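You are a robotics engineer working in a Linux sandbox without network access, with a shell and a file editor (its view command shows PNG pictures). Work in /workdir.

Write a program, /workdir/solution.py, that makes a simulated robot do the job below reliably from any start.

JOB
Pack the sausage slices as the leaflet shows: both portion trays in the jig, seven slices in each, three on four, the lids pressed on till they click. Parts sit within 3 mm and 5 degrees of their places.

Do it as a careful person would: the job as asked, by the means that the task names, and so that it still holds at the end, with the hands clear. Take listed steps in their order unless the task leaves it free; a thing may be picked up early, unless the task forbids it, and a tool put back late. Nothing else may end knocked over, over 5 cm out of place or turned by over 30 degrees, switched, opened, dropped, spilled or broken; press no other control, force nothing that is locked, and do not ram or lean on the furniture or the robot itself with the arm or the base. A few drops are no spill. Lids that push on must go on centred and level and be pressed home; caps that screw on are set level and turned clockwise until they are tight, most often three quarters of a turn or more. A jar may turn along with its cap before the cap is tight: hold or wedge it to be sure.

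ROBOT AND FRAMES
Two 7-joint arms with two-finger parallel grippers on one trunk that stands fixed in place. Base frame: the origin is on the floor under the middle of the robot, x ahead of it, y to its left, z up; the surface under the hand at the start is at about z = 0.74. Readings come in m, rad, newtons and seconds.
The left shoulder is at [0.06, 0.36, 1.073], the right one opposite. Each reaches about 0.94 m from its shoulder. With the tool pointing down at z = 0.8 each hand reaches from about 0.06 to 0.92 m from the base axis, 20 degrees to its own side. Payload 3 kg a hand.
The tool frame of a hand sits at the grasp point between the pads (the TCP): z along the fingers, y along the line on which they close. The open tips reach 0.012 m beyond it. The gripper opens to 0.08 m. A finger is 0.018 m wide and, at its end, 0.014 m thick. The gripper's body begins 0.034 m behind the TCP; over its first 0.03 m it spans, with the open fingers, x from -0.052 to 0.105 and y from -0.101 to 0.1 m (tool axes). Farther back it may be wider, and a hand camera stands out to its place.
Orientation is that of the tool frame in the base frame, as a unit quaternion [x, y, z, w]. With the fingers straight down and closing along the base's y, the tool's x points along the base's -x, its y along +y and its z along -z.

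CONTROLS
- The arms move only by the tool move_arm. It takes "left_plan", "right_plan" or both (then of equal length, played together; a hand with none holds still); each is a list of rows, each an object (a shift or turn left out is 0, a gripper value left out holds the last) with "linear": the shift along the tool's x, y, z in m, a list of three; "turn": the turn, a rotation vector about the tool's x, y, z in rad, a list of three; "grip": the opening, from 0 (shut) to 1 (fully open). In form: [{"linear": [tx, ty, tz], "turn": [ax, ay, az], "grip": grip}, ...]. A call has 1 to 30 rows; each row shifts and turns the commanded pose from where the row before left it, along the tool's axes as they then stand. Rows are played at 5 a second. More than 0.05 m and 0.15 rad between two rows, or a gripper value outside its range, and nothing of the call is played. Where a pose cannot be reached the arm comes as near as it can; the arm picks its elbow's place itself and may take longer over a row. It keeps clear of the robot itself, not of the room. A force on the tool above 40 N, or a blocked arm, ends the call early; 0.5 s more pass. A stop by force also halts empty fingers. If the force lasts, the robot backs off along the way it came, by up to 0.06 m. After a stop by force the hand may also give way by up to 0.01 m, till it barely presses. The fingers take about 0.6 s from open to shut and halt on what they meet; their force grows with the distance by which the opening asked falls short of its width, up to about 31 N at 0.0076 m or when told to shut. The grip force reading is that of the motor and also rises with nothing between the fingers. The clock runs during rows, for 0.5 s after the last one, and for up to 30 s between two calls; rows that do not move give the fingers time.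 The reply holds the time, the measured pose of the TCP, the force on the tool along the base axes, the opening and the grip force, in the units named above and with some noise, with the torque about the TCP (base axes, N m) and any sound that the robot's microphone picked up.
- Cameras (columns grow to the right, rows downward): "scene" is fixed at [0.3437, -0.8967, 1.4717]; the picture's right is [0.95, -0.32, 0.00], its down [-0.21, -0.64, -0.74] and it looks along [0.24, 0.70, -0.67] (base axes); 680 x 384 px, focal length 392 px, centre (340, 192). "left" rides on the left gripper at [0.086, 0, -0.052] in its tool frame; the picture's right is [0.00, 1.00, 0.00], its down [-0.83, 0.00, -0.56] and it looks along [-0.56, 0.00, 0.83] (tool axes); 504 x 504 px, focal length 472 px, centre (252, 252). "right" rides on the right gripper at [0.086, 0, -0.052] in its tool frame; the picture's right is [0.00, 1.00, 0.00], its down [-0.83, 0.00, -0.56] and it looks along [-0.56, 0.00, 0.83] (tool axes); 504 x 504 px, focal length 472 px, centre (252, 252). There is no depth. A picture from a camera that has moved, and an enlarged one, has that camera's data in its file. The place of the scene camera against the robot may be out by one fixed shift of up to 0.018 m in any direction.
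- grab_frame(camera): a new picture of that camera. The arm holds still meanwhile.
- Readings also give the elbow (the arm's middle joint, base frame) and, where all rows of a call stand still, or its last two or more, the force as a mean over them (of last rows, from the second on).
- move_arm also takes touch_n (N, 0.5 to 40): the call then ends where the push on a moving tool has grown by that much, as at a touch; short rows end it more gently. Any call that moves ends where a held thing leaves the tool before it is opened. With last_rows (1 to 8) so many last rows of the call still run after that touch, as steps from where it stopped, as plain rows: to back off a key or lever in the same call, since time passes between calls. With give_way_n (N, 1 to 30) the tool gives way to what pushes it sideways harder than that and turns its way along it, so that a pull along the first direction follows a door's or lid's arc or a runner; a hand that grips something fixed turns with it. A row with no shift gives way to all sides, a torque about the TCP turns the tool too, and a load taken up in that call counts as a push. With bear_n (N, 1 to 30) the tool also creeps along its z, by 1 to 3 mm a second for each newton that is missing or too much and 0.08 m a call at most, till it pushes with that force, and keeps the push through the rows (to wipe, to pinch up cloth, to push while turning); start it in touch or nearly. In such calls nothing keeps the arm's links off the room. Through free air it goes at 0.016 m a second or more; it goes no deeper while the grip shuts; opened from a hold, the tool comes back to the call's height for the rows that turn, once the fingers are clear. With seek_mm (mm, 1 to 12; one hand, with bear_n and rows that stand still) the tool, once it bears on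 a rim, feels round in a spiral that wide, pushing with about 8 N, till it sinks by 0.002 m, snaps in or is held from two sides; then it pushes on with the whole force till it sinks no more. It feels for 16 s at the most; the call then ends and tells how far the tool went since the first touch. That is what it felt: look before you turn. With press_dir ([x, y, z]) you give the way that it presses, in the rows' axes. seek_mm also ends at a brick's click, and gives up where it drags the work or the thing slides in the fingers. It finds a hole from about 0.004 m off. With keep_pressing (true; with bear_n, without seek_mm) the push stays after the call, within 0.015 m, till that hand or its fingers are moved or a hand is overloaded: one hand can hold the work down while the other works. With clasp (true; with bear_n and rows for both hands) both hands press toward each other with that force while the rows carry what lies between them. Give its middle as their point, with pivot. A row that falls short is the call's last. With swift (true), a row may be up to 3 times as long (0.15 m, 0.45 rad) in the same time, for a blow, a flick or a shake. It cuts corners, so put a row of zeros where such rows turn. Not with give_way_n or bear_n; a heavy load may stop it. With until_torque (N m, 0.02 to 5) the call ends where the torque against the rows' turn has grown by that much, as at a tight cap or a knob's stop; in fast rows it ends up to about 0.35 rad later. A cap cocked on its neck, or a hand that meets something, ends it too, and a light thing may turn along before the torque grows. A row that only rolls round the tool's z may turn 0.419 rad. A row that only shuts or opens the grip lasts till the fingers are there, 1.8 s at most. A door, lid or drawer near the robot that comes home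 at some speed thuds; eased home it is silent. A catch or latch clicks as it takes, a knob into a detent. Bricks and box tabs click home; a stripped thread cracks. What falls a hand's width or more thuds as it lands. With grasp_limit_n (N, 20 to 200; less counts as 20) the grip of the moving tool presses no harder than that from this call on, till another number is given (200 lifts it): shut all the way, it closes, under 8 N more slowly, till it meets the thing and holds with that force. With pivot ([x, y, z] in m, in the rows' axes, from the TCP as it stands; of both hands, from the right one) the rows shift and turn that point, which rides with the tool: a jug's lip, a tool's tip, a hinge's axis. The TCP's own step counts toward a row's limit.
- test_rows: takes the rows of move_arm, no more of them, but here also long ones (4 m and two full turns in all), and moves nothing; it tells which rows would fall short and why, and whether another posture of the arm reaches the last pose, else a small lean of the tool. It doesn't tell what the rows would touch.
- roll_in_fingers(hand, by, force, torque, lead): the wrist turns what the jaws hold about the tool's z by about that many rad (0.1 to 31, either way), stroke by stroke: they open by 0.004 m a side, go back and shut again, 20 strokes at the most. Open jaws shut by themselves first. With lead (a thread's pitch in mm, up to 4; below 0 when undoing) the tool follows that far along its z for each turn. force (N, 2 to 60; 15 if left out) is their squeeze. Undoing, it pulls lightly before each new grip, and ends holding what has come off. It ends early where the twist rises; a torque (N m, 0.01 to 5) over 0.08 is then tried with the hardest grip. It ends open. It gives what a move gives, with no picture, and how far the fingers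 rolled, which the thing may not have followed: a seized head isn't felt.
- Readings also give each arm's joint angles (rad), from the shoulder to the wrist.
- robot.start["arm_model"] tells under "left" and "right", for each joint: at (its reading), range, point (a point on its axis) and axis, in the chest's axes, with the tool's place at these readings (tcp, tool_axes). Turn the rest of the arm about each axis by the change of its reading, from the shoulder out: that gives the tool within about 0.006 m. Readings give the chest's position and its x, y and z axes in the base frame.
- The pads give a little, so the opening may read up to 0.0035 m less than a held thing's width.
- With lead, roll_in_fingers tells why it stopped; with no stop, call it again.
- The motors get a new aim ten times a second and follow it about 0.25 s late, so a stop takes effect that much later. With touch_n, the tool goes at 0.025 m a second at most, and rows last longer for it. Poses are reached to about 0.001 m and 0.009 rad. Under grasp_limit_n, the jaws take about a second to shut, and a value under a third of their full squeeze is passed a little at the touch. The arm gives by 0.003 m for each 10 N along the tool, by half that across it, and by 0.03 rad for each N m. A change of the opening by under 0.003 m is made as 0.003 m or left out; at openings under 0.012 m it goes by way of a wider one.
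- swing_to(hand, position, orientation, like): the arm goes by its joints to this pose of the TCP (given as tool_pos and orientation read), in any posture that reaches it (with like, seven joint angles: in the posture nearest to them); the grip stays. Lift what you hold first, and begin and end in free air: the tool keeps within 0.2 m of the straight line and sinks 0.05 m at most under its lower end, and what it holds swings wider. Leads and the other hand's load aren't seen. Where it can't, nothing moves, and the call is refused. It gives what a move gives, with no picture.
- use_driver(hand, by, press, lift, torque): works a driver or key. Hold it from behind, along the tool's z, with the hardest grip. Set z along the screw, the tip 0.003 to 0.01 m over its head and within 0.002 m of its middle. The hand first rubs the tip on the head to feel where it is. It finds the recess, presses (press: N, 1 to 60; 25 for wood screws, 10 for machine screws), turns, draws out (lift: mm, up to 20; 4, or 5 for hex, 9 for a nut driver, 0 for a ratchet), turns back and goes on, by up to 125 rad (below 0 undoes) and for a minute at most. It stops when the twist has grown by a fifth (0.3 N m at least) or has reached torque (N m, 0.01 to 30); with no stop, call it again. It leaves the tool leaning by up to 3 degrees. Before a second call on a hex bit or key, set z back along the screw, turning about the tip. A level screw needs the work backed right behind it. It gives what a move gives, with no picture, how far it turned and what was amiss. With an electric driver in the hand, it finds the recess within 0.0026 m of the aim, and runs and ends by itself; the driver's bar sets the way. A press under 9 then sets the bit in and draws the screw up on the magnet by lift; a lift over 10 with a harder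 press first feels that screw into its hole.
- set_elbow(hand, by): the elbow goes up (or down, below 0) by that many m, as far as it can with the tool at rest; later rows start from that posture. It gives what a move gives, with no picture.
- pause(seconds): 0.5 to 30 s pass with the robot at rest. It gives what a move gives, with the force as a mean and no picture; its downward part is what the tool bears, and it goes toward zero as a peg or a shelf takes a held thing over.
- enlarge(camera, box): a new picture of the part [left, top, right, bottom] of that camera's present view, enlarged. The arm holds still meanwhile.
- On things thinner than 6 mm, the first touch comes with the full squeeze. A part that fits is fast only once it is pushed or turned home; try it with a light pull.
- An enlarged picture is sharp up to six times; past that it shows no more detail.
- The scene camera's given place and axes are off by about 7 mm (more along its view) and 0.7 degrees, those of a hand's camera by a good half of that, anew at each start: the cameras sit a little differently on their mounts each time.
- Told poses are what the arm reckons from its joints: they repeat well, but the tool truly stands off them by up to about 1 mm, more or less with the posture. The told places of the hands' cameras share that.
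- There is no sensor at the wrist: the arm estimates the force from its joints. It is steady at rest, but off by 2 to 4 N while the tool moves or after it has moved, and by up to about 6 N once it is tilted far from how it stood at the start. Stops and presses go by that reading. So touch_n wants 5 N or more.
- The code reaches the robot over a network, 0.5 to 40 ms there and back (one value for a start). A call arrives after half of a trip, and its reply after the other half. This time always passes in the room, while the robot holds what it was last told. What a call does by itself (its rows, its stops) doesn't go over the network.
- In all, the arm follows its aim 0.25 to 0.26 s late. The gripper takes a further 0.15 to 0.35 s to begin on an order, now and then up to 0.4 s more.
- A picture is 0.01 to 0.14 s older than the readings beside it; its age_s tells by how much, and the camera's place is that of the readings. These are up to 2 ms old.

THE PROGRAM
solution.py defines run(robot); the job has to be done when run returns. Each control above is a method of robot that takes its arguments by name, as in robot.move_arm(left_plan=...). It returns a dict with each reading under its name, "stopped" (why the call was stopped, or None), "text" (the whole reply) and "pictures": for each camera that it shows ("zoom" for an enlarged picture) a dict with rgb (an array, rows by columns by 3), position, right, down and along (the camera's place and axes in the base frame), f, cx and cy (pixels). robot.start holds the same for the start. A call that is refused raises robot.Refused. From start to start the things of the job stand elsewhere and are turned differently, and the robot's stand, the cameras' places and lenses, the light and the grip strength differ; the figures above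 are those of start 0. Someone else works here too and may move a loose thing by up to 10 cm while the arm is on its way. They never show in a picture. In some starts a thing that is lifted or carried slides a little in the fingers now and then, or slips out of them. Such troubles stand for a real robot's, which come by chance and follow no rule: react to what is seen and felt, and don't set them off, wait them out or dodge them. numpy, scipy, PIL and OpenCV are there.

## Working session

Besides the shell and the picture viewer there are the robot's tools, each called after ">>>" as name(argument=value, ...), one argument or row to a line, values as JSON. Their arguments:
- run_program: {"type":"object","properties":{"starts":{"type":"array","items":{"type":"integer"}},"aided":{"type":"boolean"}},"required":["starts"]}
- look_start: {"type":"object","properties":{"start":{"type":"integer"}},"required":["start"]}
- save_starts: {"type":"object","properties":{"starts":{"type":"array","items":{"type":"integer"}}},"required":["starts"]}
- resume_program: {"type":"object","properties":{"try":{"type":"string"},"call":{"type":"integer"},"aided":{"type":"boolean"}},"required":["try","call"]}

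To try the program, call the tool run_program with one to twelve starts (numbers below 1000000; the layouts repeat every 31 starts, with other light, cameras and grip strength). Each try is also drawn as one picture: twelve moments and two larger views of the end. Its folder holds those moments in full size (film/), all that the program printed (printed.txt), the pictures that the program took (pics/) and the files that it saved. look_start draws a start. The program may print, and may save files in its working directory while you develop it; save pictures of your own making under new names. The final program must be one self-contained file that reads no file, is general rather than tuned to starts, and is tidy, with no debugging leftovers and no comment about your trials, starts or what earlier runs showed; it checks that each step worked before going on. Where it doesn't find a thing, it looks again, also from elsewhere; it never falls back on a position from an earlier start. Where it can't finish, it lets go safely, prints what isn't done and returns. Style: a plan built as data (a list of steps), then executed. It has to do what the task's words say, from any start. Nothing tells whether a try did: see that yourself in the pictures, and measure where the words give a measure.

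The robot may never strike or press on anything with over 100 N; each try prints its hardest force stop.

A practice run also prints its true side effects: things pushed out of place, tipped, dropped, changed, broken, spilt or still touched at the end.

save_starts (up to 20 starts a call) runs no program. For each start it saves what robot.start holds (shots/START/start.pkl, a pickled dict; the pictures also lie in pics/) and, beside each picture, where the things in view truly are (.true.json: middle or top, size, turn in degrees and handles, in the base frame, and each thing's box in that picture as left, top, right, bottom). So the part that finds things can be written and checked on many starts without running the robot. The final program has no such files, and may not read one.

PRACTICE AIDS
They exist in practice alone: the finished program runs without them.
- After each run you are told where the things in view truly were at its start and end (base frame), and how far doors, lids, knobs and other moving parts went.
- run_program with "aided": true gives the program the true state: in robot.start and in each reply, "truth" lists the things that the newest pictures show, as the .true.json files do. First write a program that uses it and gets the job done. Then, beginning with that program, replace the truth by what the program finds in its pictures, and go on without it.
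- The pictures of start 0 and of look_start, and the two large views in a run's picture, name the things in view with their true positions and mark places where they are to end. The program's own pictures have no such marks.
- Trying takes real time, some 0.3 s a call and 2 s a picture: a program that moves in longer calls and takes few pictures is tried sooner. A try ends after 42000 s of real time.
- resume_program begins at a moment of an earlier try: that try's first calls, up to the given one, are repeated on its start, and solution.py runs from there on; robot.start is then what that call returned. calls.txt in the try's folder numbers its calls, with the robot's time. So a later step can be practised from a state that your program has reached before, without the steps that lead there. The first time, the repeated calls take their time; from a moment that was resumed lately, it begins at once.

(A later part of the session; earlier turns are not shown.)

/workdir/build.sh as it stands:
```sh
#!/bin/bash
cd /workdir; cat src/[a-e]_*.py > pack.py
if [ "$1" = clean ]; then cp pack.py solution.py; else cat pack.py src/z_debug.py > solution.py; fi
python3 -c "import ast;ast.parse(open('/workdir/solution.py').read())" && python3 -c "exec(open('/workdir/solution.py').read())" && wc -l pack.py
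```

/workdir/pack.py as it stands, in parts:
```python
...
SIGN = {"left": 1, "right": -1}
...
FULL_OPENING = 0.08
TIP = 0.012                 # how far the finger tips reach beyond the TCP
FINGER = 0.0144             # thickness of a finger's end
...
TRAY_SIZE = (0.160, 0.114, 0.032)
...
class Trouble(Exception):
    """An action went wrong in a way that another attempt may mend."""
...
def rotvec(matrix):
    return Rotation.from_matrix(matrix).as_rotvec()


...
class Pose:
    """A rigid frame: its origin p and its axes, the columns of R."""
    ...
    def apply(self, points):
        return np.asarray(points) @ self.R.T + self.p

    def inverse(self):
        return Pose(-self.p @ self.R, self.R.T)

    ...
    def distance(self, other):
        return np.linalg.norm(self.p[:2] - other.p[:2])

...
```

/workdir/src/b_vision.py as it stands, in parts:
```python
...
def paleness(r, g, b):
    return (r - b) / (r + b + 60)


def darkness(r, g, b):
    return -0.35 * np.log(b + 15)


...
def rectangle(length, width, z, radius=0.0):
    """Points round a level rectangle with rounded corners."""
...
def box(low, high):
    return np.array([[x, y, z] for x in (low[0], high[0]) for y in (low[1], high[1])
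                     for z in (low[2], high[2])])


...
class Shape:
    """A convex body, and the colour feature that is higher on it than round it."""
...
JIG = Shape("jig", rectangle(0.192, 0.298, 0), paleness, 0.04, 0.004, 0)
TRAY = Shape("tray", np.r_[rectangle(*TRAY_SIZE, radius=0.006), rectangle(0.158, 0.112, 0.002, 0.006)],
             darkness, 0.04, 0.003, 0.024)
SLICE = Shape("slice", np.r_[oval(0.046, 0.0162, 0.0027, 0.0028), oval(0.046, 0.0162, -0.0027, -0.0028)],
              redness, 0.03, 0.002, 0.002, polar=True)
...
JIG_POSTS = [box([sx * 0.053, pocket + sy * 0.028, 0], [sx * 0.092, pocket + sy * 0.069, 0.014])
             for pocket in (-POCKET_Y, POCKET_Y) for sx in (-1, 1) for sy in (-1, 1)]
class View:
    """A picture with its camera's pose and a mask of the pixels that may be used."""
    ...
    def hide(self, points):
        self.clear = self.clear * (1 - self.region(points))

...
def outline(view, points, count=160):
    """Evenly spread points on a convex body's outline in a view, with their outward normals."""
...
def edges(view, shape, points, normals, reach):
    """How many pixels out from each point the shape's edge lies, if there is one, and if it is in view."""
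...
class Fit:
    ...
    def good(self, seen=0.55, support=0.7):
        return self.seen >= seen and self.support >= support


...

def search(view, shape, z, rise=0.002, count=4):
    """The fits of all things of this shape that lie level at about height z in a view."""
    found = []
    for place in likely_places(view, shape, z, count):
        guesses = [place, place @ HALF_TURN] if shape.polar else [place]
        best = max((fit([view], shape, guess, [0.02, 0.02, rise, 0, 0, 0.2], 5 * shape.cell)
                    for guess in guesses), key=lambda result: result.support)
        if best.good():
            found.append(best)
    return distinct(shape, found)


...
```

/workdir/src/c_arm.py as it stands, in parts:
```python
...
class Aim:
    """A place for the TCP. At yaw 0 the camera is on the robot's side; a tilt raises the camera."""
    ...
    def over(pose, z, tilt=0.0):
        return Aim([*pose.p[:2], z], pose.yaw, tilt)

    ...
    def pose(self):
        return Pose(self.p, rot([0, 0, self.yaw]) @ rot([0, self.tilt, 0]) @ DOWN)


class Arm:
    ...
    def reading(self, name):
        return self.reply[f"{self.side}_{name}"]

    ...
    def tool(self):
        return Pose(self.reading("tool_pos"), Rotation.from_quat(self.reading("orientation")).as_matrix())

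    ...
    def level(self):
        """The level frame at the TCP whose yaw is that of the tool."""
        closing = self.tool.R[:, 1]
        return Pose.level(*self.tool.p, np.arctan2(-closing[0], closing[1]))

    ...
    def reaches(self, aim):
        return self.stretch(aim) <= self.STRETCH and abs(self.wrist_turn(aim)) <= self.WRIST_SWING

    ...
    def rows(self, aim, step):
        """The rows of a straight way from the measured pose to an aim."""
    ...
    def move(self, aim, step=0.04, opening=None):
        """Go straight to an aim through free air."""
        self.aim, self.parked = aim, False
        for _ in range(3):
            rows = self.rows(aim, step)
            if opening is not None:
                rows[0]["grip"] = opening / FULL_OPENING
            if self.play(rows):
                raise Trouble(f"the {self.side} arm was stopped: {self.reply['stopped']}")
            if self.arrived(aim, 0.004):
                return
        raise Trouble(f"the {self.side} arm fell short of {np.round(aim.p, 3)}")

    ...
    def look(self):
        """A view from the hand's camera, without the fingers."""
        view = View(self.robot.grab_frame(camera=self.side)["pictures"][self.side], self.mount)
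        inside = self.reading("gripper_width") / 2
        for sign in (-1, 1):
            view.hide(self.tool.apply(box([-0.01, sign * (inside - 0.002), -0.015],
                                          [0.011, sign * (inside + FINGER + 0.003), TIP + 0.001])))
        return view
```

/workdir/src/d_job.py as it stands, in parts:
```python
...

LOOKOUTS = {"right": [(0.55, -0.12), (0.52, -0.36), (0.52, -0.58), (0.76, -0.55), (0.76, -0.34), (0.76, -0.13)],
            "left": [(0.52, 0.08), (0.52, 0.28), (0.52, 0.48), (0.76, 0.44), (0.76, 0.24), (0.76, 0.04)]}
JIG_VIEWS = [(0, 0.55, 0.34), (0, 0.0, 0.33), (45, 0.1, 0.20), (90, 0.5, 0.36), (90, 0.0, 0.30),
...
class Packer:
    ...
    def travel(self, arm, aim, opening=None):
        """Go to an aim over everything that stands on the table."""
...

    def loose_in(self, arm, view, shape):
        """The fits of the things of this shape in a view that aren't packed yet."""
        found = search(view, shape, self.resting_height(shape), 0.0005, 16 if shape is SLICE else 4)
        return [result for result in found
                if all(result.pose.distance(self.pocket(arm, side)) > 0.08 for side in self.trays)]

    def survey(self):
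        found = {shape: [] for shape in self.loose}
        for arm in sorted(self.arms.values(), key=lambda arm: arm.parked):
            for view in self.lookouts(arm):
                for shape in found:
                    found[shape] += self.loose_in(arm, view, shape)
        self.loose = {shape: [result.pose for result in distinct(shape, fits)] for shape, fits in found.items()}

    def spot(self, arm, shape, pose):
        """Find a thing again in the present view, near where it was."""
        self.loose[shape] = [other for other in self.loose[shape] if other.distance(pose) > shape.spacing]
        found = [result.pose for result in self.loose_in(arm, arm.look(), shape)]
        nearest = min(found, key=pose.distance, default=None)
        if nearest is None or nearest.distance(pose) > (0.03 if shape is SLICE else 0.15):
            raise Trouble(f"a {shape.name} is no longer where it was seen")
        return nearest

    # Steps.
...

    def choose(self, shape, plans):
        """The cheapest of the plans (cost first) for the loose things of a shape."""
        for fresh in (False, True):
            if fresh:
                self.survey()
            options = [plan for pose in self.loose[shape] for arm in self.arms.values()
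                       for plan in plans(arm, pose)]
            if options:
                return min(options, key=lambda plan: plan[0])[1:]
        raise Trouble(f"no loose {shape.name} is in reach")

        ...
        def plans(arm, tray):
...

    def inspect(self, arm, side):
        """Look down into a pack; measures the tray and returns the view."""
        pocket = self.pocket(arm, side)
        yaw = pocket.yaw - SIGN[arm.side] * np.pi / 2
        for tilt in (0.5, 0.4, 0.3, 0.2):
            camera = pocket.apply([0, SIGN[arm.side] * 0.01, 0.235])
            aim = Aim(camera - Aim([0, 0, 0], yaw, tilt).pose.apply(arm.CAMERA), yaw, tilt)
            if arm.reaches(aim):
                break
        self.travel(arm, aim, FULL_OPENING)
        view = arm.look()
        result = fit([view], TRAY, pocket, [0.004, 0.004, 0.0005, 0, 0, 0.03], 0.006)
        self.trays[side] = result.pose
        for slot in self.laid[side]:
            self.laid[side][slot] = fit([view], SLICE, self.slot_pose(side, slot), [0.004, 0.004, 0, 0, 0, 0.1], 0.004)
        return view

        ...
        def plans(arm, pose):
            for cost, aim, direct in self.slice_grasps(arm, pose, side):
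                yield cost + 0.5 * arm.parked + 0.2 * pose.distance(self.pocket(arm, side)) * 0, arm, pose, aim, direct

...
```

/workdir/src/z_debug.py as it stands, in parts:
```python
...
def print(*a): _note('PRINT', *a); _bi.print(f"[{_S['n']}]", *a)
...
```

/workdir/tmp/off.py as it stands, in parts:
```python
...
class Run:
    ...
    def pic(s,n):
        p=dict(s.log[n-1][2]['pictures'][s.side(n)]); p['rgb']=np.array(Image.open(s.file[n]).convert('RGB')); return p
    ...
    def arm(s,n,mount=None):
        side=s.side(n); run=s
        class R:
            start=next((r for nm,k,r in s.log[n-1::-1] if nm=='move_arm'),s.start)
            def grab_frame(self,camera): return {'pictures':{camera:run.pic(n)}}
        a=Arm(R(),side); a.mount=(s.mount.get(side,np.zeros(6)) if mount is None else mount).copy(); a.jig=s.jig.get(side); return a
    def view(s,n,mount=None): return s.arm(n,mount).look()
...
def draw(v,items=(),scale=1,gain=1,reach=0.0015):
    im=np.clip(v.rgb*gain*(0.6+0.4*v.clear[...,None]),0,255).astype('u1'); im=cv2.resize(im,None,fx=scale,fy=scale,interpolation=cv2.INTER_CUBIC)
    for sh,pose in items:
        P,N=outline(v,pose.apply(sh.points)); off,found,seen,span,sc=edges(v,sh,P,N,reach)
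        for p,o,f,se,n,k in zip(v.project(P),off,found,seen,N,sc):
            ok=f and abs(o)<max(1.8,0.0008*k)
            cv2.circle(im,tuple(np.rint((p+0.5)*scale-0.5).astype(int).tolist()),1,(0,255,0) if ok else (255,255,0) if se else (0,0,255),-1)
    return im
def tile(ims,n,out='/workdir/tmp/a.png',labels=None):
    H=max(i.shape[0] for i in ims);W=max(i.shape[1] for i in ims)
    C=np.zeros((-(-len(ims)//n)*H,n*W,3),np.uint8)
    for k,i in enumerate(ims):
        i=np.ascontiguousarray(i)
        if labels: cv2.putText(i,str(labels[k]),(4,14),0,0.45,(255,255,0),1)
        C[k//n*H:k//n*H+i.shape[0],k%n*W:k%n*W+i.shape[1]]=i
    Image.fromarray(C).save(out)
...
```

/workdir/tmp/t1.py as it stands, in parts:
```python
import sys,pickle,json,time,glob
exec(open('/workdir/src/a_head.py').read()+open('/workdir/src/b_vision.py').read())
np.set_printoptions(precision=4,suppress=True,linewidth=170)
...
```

View /workdir/tmp/a.png

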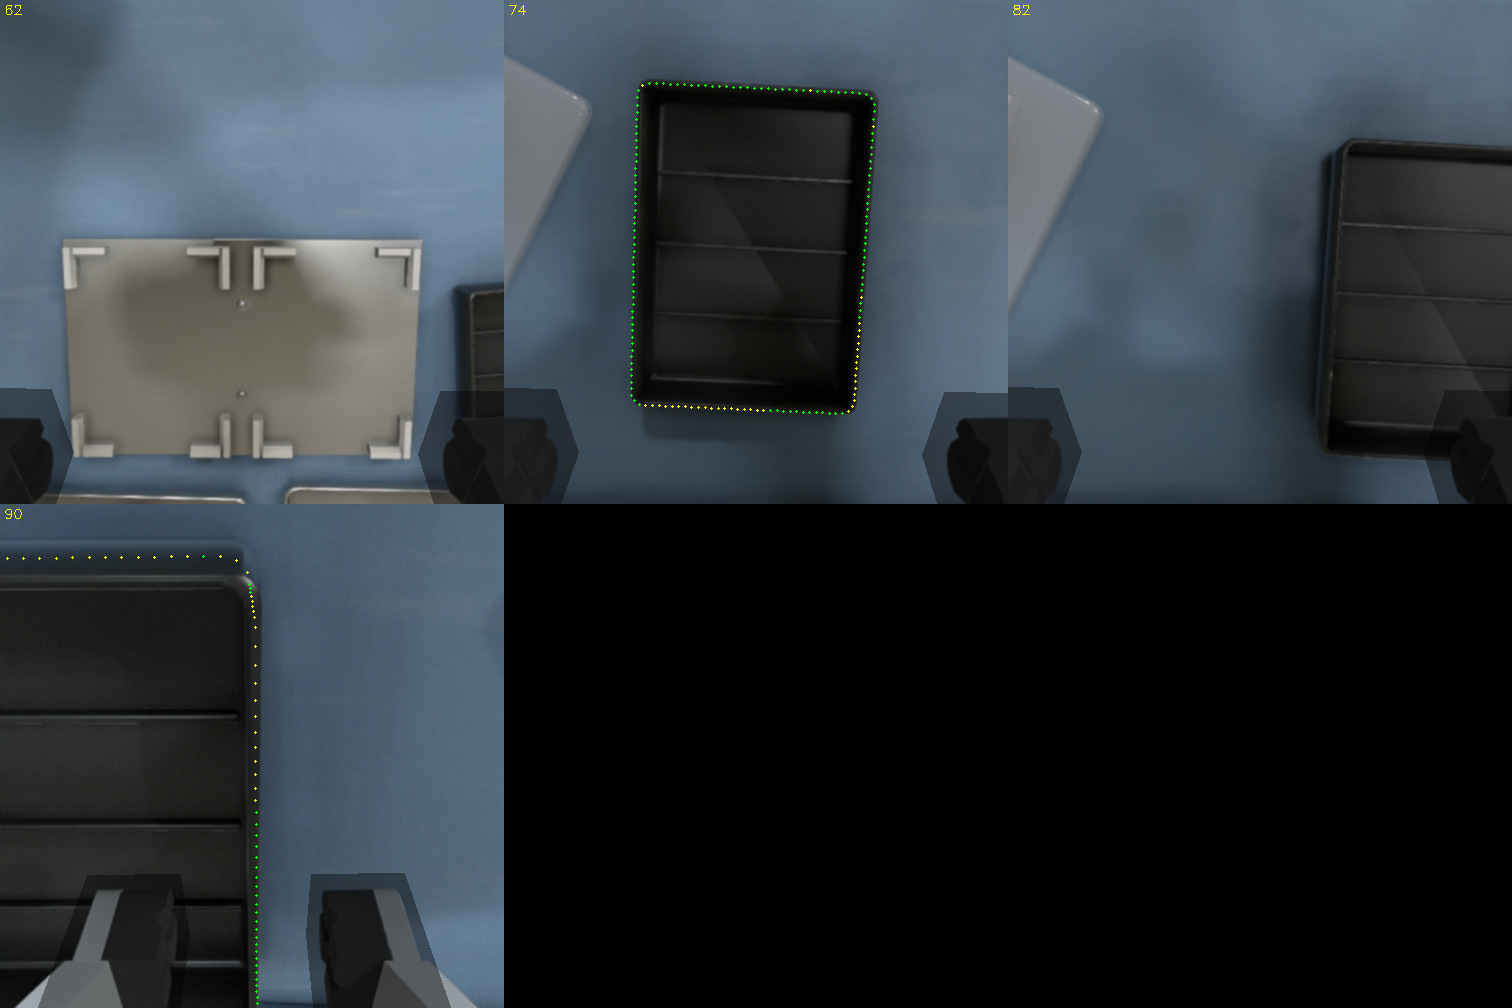

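```bash
cd /workdir/tmp; cat > t3.py <<'E'
from off import *
r=Run(8)
for side,ns in (('right',[n for n in r.file if 6<n<=26]),('left',[n for n in r.file if 31<n<=47])):
    J=r.jig[side]; print(side,r.pic(ns[0])['f'])
    for n in ns:
        v=r.view(n); a=r.arm(n)
        for P in JIG_POSTS: v.hide(J.apply(P))
        P,N=outline(v,J.apply(JIG.points)); off,found,seen,span,sc=edges(v,JIG,P,N,0.003)
        Q=J.inverse().apply(P); C=J.inverse().apply(v.camera.p); s=''
        for nm,ax,sg,h in (('+x',0,1,.096),('-x',0,-1,.096),('+y',1,1,.149),('-y',1,-1,.149)):
            m=found&(abs(Q[:,ax]*sg-h)<1e-5)
            s+=f" {nm}:{'F' if C[ax]*sg>h else 'b'}"+(f"{np.median(off[m]/sc[m])*1000:5.1f}±{np.std(off[m]/sc[m])*1000:.1f}" if m.sum()>3 else '    -    ')
        print(n,f"{np.degrees(a.level.yaw):5.0f} {np.arcsin(a.tool.R[2,0]):.2f}",s)
ims=[]
for n in (9,14,19,23,34,41):
    n=min(r.file,key=lambda k:abs(k-n)); ims.append(draw(r.view(n),[(JIG,r.jig[r.side(n)])]))
tile(ims,3)
E
python3 t3.py
```

```text
right 471.8
9    -0 0.55  +x:b -0.7±0.1 -x:b  0.0±0.2 +y:b -0.1±0.1 -y:b -0.2±0.1
11     0 -0.00  +x:b  0.1±0.2 -x:F -0.1±0.1 +y:b  0.6±0.1 -y:b -0.1±0.1
13    45 0.10  +x:b -0.2±0.1 -x:b  1.6±0.1 +y:b    -     -y:F  0.2±0.2
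15    90 0.50  +x:b  0.3±0.3 -x:b -0.7±0.2 +y:b -0.8±0.1 -y:b  1.0±0.1
17    90 0.00  +x:b -0.1±0.1 -x:b -0.2±0.1 +y:b -0.4±0.1 -y:F  1.7±0.1
19   135 0.10  +x:b -0.0±0.1 -x:b  1.1±0.1 +y:b    -     -y:F -0.0±0.1
21   180 0.30  +x:F -0.8±0.1 -x:b  1.1±0.1 +y:b  0.8±0.1 -y:b  0.1±0.1
23   180 -0.00  +x:F  0.3±0.2 -x:b  0.8±0.1 +y:b    -     -y:b  0.5±0.2
26   -45 0.30  +x:b  0.1±0.1 -x:b  0.2±0.1 +y:b    -     -y:b -0.3±0.2
left 471.8
34     0 -0.00  +x:b -0.4±0.1 -x:F -0.0±0.2 +y:b -0.1±0.1 -y:b -0.6±0.1
36   -45 0.10  +x:b  0.1±0.2 -x:b  0.5±0.0 +y:F -0.4±0.1 -y:b    -    
38   -90 -0.00  +x:b  0.2±0.2 -x:b -0.9±0.1 +y:F    -     -y:b  0.9±0.1
40  -135 0.10  +x:b  0.5±0.2 -x:b  0.1±0.1 +y:F -0.2±0.1 -y:b    -    
42   180 0.30  +x:F -0.3±0.2 -x:b -0.2±0.1 +y:b  0.3±0.2 -y:b -0.9±0.2
44  -180 0.00  +x:F  0.9±0.1 -x:b -0.1±0.1 +y:b  0.6±0.2 -y:b    -    
47    45 0.30  +x:b -0.6±0.1 -x:b  0.1±0.1 +y:b  0.1±0.2 -y:b    -    
```

View /workdir/tmp/a.png

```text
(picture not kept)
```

```bash
cd /workdir/tmp; cat > t4.py <<'E'
from off import *
r=Run(8)
for n in r.file:
    if n<48:
        a=r.arm(n); p=r.pic(n); v=View(p,np.zeros(6)); rel=a.tool.inverse()@v.told
        print(n,a.side,np.round(rel.p*1000,2),np.round(rotvec(rel.R)*1000,1),p.get('age_s'),a.reading('joint angles'))
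print(r.log[8][2].keys(), r.log[8][2]['text'][:300])
E
python3 t4.py
```

```text
3 right [ 86.23  -0.03 -51.11] [-467.7 -467.1 1521.3] 0.089 [0.211, 0.264, 0.202, 1.738, 0.124, 1.557, 0.396]
9 right [ 86.18   0.16 -51.03] [-467.7 -470.3 1520.2] 0.084 [0.195, 0.766, 0.161, 1.098, 0.066, 1.806, 0.342]
11 right [ 86.5    0.18 -51.  ] [-467.8 -469.1 1519.8] 0.093 [0.246, 0.059, 0.187, 2.29, -0.012, 0.791, 0.44]
13 right [ 86.52   0.09 -51.2 ] [-469.3 -467.2 1520.6] 0.11 [0.089, 0.435, 0.152, 2.047, -0.168, 0.757, -0.433]
15 right [ 85.8    0.1  -51.18] [-467.2 -466.1 1519.5] 0.11 [0.318, 0.421, 0.241, 1.637, -0.525, 1.405, -0.845]
17 right [ 86.34  -0.11 -50.96] [-467.8 -467.4 1519.9] 0.095 [-0.021, 0.29, 0.267, 2.051, -0.106, 0.82, -1.262]
19 right [ 86.07   0.12 -51.19] [-467.9 -466.  1520.7] 0.096 [-0.063, 0.454, 0.295, 2.075, -0.38, 0.609, -1.85]
21 right [ 85.86  -0.03 -51.25] [-466.5 -467.8 1520.2] 0.107 [-0.11, 0.283, 0.49, 2.023, -0.415, 0.621, -2.484]
23 right [ 86.2   -0.08 -51.1 ] [-467.7 -466.4 1518.8] 0.11 [-0.209, 0.539, 0.468, 1.869, -0.319, 0.805, -2.716]
26 right [ 86.17   0.16 -50.9 ] [-469.2 -467.5 1520.4] 0.094 [0.244, 0.403, -0.063, 1.934, 0.325, 0.998, 0.764]
34 left [ 87.3   -0.23 -51.97] [-467.7 -467.6 1519.3] 0.09 [0.667, 0.476, 0.147, 1.684, -0.082, 0.984, 0.845]
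36 left [ 86.8   -0.72 -51.67] [-468.2 -469.9 1519.9] 0.101 [0.44, 0.724, 0.211, 1.555, -0.188, 0.984, -0.066]
38 left [ 86.18  -0.78 -51.77] [-468.5 -468.5 1520.3] 0.102 [0.295, 0.604, 0.379, 1.592, -0.255, 0.986, -0.822]
40 left [ 85.61  -0.44 -52.3 ] [-466.5 -467.8 1520.3] 0.103 [0.262, 0.756, 0.419, 1.585, -0.494, 0.888, -1.459]
42 left [ 85.61   0.09 -52.12] [-468.4 -466.3 1519.3] 0.08 [0.323, 0.726, 0.536, 1.356, -0.658, 0.991, -2.11]
44 left [ 85.9    0.22 -51.93] [-467.3 -468.7 1520.2] 0.1 [0.166, 0.874, 0.571, 1.349, -0.497, 1.059, -2.32]
47 left [ 86.85   0.66 -51.79] [-467.9 -468.4 1521.3] 0.107 [0.515, 0.667, 0.047, 1.517, 0.302, 1.052, 1.171]
dict_keys(['stopped', 'text', 'taken', 'truth', 'pictures']) taken
```

```bash
cd /workdir/src; python3 - <<'E'
import re
def sub(f,a,b,n=1):
    s=open(f).read(); assert s.count(a)>=1,(f,a); open(f,'w').write(s.replace(a,b))
sub('b_vision.py','''def darkness(r, g, b):
    return -0.35 * np.log(b + 15)''','''def blackness(r, g, b):
    return paleness(r, g, b) - 0.25 * np.log(b + 15)''')
sub('b_vision.py','''TRAY = Shape("tray", np.r_[rectangle(*TRAY_SIZE, radius=0.006), rectangle(0.158, 0.112, 0.002, 0.006)],
             darkness, 0.04, 0.003, 0.024)''','''TRAY = Shape("tray", rectangle(*TRAY_SIZE, radius=0.006), blackness, 0.04, 0.003, TRAY_SIZE[2])''')
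sub('b_vision.py','''def search(view, shape, z, rise=0.002, count=4):''','''def search(view, shape, z, rise=0.002, count=4, seen=0.55):''')
sub('b_vision.py',"if best.good():","if best.good(seen):")
sub('c_arm.py',"            rows = self.rows(aim, step)\n","            rows = self.rows(aim, step) + [{}, {}]\n")
sub('c_arm.py','''box([-0.01, sign * (inside - 0.002), -0.015],
                                          [0.011, sign * (inside + FINGER + 0.003), TIP + 0.001])''','''box([-0.01, sign * (inside - 0.001), -0.04],
                                          [0.0105, sign * (inside + FINGER + 0.003), TIP + 0.001])''')
sub('d_job.py','''        self.loose[shape] = [other for other in self.loose[shape] if other.distance(pose) > shape.spacing]
        found = [result.pose for result in self.loose_in(arm, arm.look(), shape)]
        nearest = min(found, key=pose.distance, default=None)
        if nearest is None or nearest.distance(pose) > (0.03 if shape is SLICE else 0.15):
            raise Trouble(f"a {shape.name} is no longer where it was seen")
        return nearest
''','''        found = [result.pose for result in self.loose_in(arm, arm.look(), shape, 0.55 if shape is SLICE else 0.85)]
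        nearest = min(found, key=pose.distance, default=None)
        if nearest is None or nearest.distance(pose) > 0.03:
            self.loose[shape] = []
            raise Trouble(f"a {shape.name} is no longer where it was seen")
        self.loose[shape] = [other for other in self.loose[shape] if other.distance(pose) > shape.spacing]
        return nearest
''')
sub('d_job.py','''    def loose_in(self, arm, view, shape):''','''    def loose_in(self, arm, view, shape, seen):''')
sub('d_job.py',"16 if shape is SLICE else 4)","16 if shape is SLICE else 4, seen)")
sub('d_job.py',"self.loose_in(arm, view, shape)\n","self.loose_in(arm, view, shape, 0.8)\n")
sub('d_job.py','''LOOKOUTS = {"right": [(0.55, -0.12), (0.52, -0.36), (0.52, -0.58), (0.76, -0.55), (0.76, -0.34), (0.76, -0.13)],
            "left": [(0.52, 0.08), (0.52, 0.28), (0.52, 0.48), (0.76, 0.44), (0.76, 0.24), (0.76, 0.04)]}''','''LOOKOUTS = {"right": [(0.58, -0.10), (0.48, -0.28), (0.54, -0.44), (0.54, -0.60), (0.74, -0.54), (0.74, -0.34),
                      (0.76, -0.14)],
            "left": [(0.54, 0.06), (0.48, 0.20), (0.54, 0.34), (0.54, 0.48), (0.74, 0.42), (0.74, 0.23), (0.76, 0.04)]}''')
sub('d_job.py','''        pocket = self.pocket(arm, side)
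        yaw = pocket.yaw - SIGN[arm.side] * np.pi / 2
        for tilt in (0.5, 0.4, 0.3, 0.2):
            camera = pocket.apply([0, SIGN[arm.side] * 0.01, 0.235])
            aim = Aim(camera - Aim([0, 0, 0], yaw, tilt).pose.apply(arm.CAMERA), yaw, tilt)
            if arm.reaches(aim):
                break
        self.travel(arm, aim, FULL_OPENING)
''','''        pocket = self.pocket(arm, side)
        self.travel(arm, self.inspecting(arm, side), FULL_OPENING)
''')
sub('d_job.py','''    def inspect(self, arm, side):''','''    def inspecting(self, arm, side):
        """The aim from which an arm's camera looks down into a pocket, or None if it can't work there."""
        pocket = self.pocket(arm, side)
        yaw = pocket.yaw - SIGN[arm.side] * np.pi / 2
        camera = pocket.apply([0, SIGN[arm.side] * 0.01, 0.235])
        aims = [Aim(camera - Aim([0, 0, 0], yaw, tilt).pose.apply(arm.CAMERA), yaw, tilt) for tilt in (0.5, 0.4, 0.3)]
        if all(arm.reaches(Aim(pocket.apply([x, 0, 0.02]), yaw)) for x in (-0.045, 0.045)):
            return next(filter(arm.reaches, aims), None)

    def inspect(self, arm, side):''')
sub('d_job.py','''        pocket = self.pocket(arm, side)
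        serves = all(arm.reaches(Aim.over(pocket @ Pose.level(x, 0, 0, direct - np.pi / 2), pocket.p[2] + 0.02))
                     for x in (-0.045, 0.045))
        if not serves:
            return
''','')
sub('d_job.py',"def choose(self, shape, plans):","def choose(self, shape, side, plans):")
sub('d_job.py',"for arm in self.arms.values()\n                       for plan in plans(arm, pose)]","for arm in self.arms.values()\n                       if self.inspecting(arm, side) for plan in plans(arm, pose)]")
for k in ('TRAY','SLICE','LID'): sub('d_job.py',f"self.choose({k}, plans)",f"self.choose({k}, side, plans)")
sub('d_job.py',"for _ in range(3):\n            try","for _ in range(4):\n            try")
E
cd ..; ./build.sh
```

```text
867 pack.py
```

>>> run_program(
  starts=[1],
  aided=true,
)

```text
start 1: the program ran to its end; ended at 835 s after 583 calls; force stops 0; side effects: none; picture: runs/009_start1/film.png
truly, at the start (base frame, m): portion tray middle [0.648, 0.11, 0.756], turned -85.0 degrees; frozen sausage slice middle [0.828, 0.316, 0.749], turned -3.0 degrees; frozen sausage slice middle [0.821, 0.255, 0.749], turned 175.0 degrees; frozen sausage slice middle [0.828, 0.194, 0.749], turned 2.0 degrees; frozen sausage slice middle [0.826, 0.133, 0.749], turned -179.0 degrees; frozen sausage slice middle [0.823, 0.072, 0.749], turned 3.0 degrees; frozen sausage slice middle [0.826, 0.011, 0.749], turned 175.0 degrees; frozen sausage slice middle [0.825, -0.05, 0.749], turned -5.0 degrees; portion tray middle [0.6, -0.44, 0.756], turned 87.0 degrees; frozen sausage slice middle [0.83, -0.167, 0.749], turned 3.0 degrees; frozen sausage slice middle [0.826, -0.228, 0.749], turned -177.0 degrees; frozen sausage slice middle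 [0.826, -0.289, 0.749], turned -2.0 degrees; frozen sausage slice middle [0.832, -0.35, 0.749], turned 178.0 degrees; frozen sausage slice middle [0.826, -0.411, 0.749], turned -5.0 degrees; frozen sausage slice middle [0.829, -0.472, 0.749], turned 179.0 degrees; frozen sausage slice middle [0.821, -0.533, 0.749], turned 1.0 degrees
truly, at the end (base frame, m): portion tray middle [0.632, -0.052, 0.76], turned -90.0 degrees; frozen sausage slice middle [0.631, -0.053, 0.764], turned -89.0 degrees; frozen sausage slice middle [0.613, -0.052, 0.753], turned -88.0 degrees; frozen sausage slice middle [0.651, -0.05, 0.753], turned -88.0 degrees; frozen sausage slice middle [0.594, -0.052, 0.764], turned -89.0 degrees; frozen sausage slice middle [0.67, -0.051, 0.764], turned -89.0 degrees; frozen sausage slice middle [0.632, -0.205, 0.764], turned -88.0 degrees; frozen sausage slice middle [0.671, -0.206, 0.764], turned -88.0 degrees; portion tray middle [0.632, -0.205, 0.76], turned 90.0 degrees; frozen sausage slice middle [0.594, -0.207, 0.764], turned -88.0 degrees; frozen sausage slice middle [0.574, -0.053, 0.753], turned -89.0 degrees; frozen sausage slice middle [0.689, -0.204, 0.753], turned -92.0 degrees; frozen sausage slice middle [0.613, -0.206, 0.753], turned -88.0 degrees; frozen sausage slice middle [0.574, -0.207, 0.753], turned -88.0 degrees; frozen sausage slice middle [0.652, -0.206, 0.753], turned -88.0 degrees; frozen sausage slice middle [0.689, -0.052, 0.753], turned -91.0 degrees
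[292] lay_slice ['left', ('lower', 0.5)]: the left arm was stopped: stopped in row 13 (left hand): the held thing left the tool; the commanded pose is now the measured one
[550] close_lid ['right']: the lid has moved
[560] close_lid ['right']: the lid has moved
[570] close_lid ['right']: the lid has moved
[580] close_lid ['right']: the lid has moved
[583] Not done: [('close_lid', 'right'), ('close_lid', 'left'), ('stand_clear',)]
```

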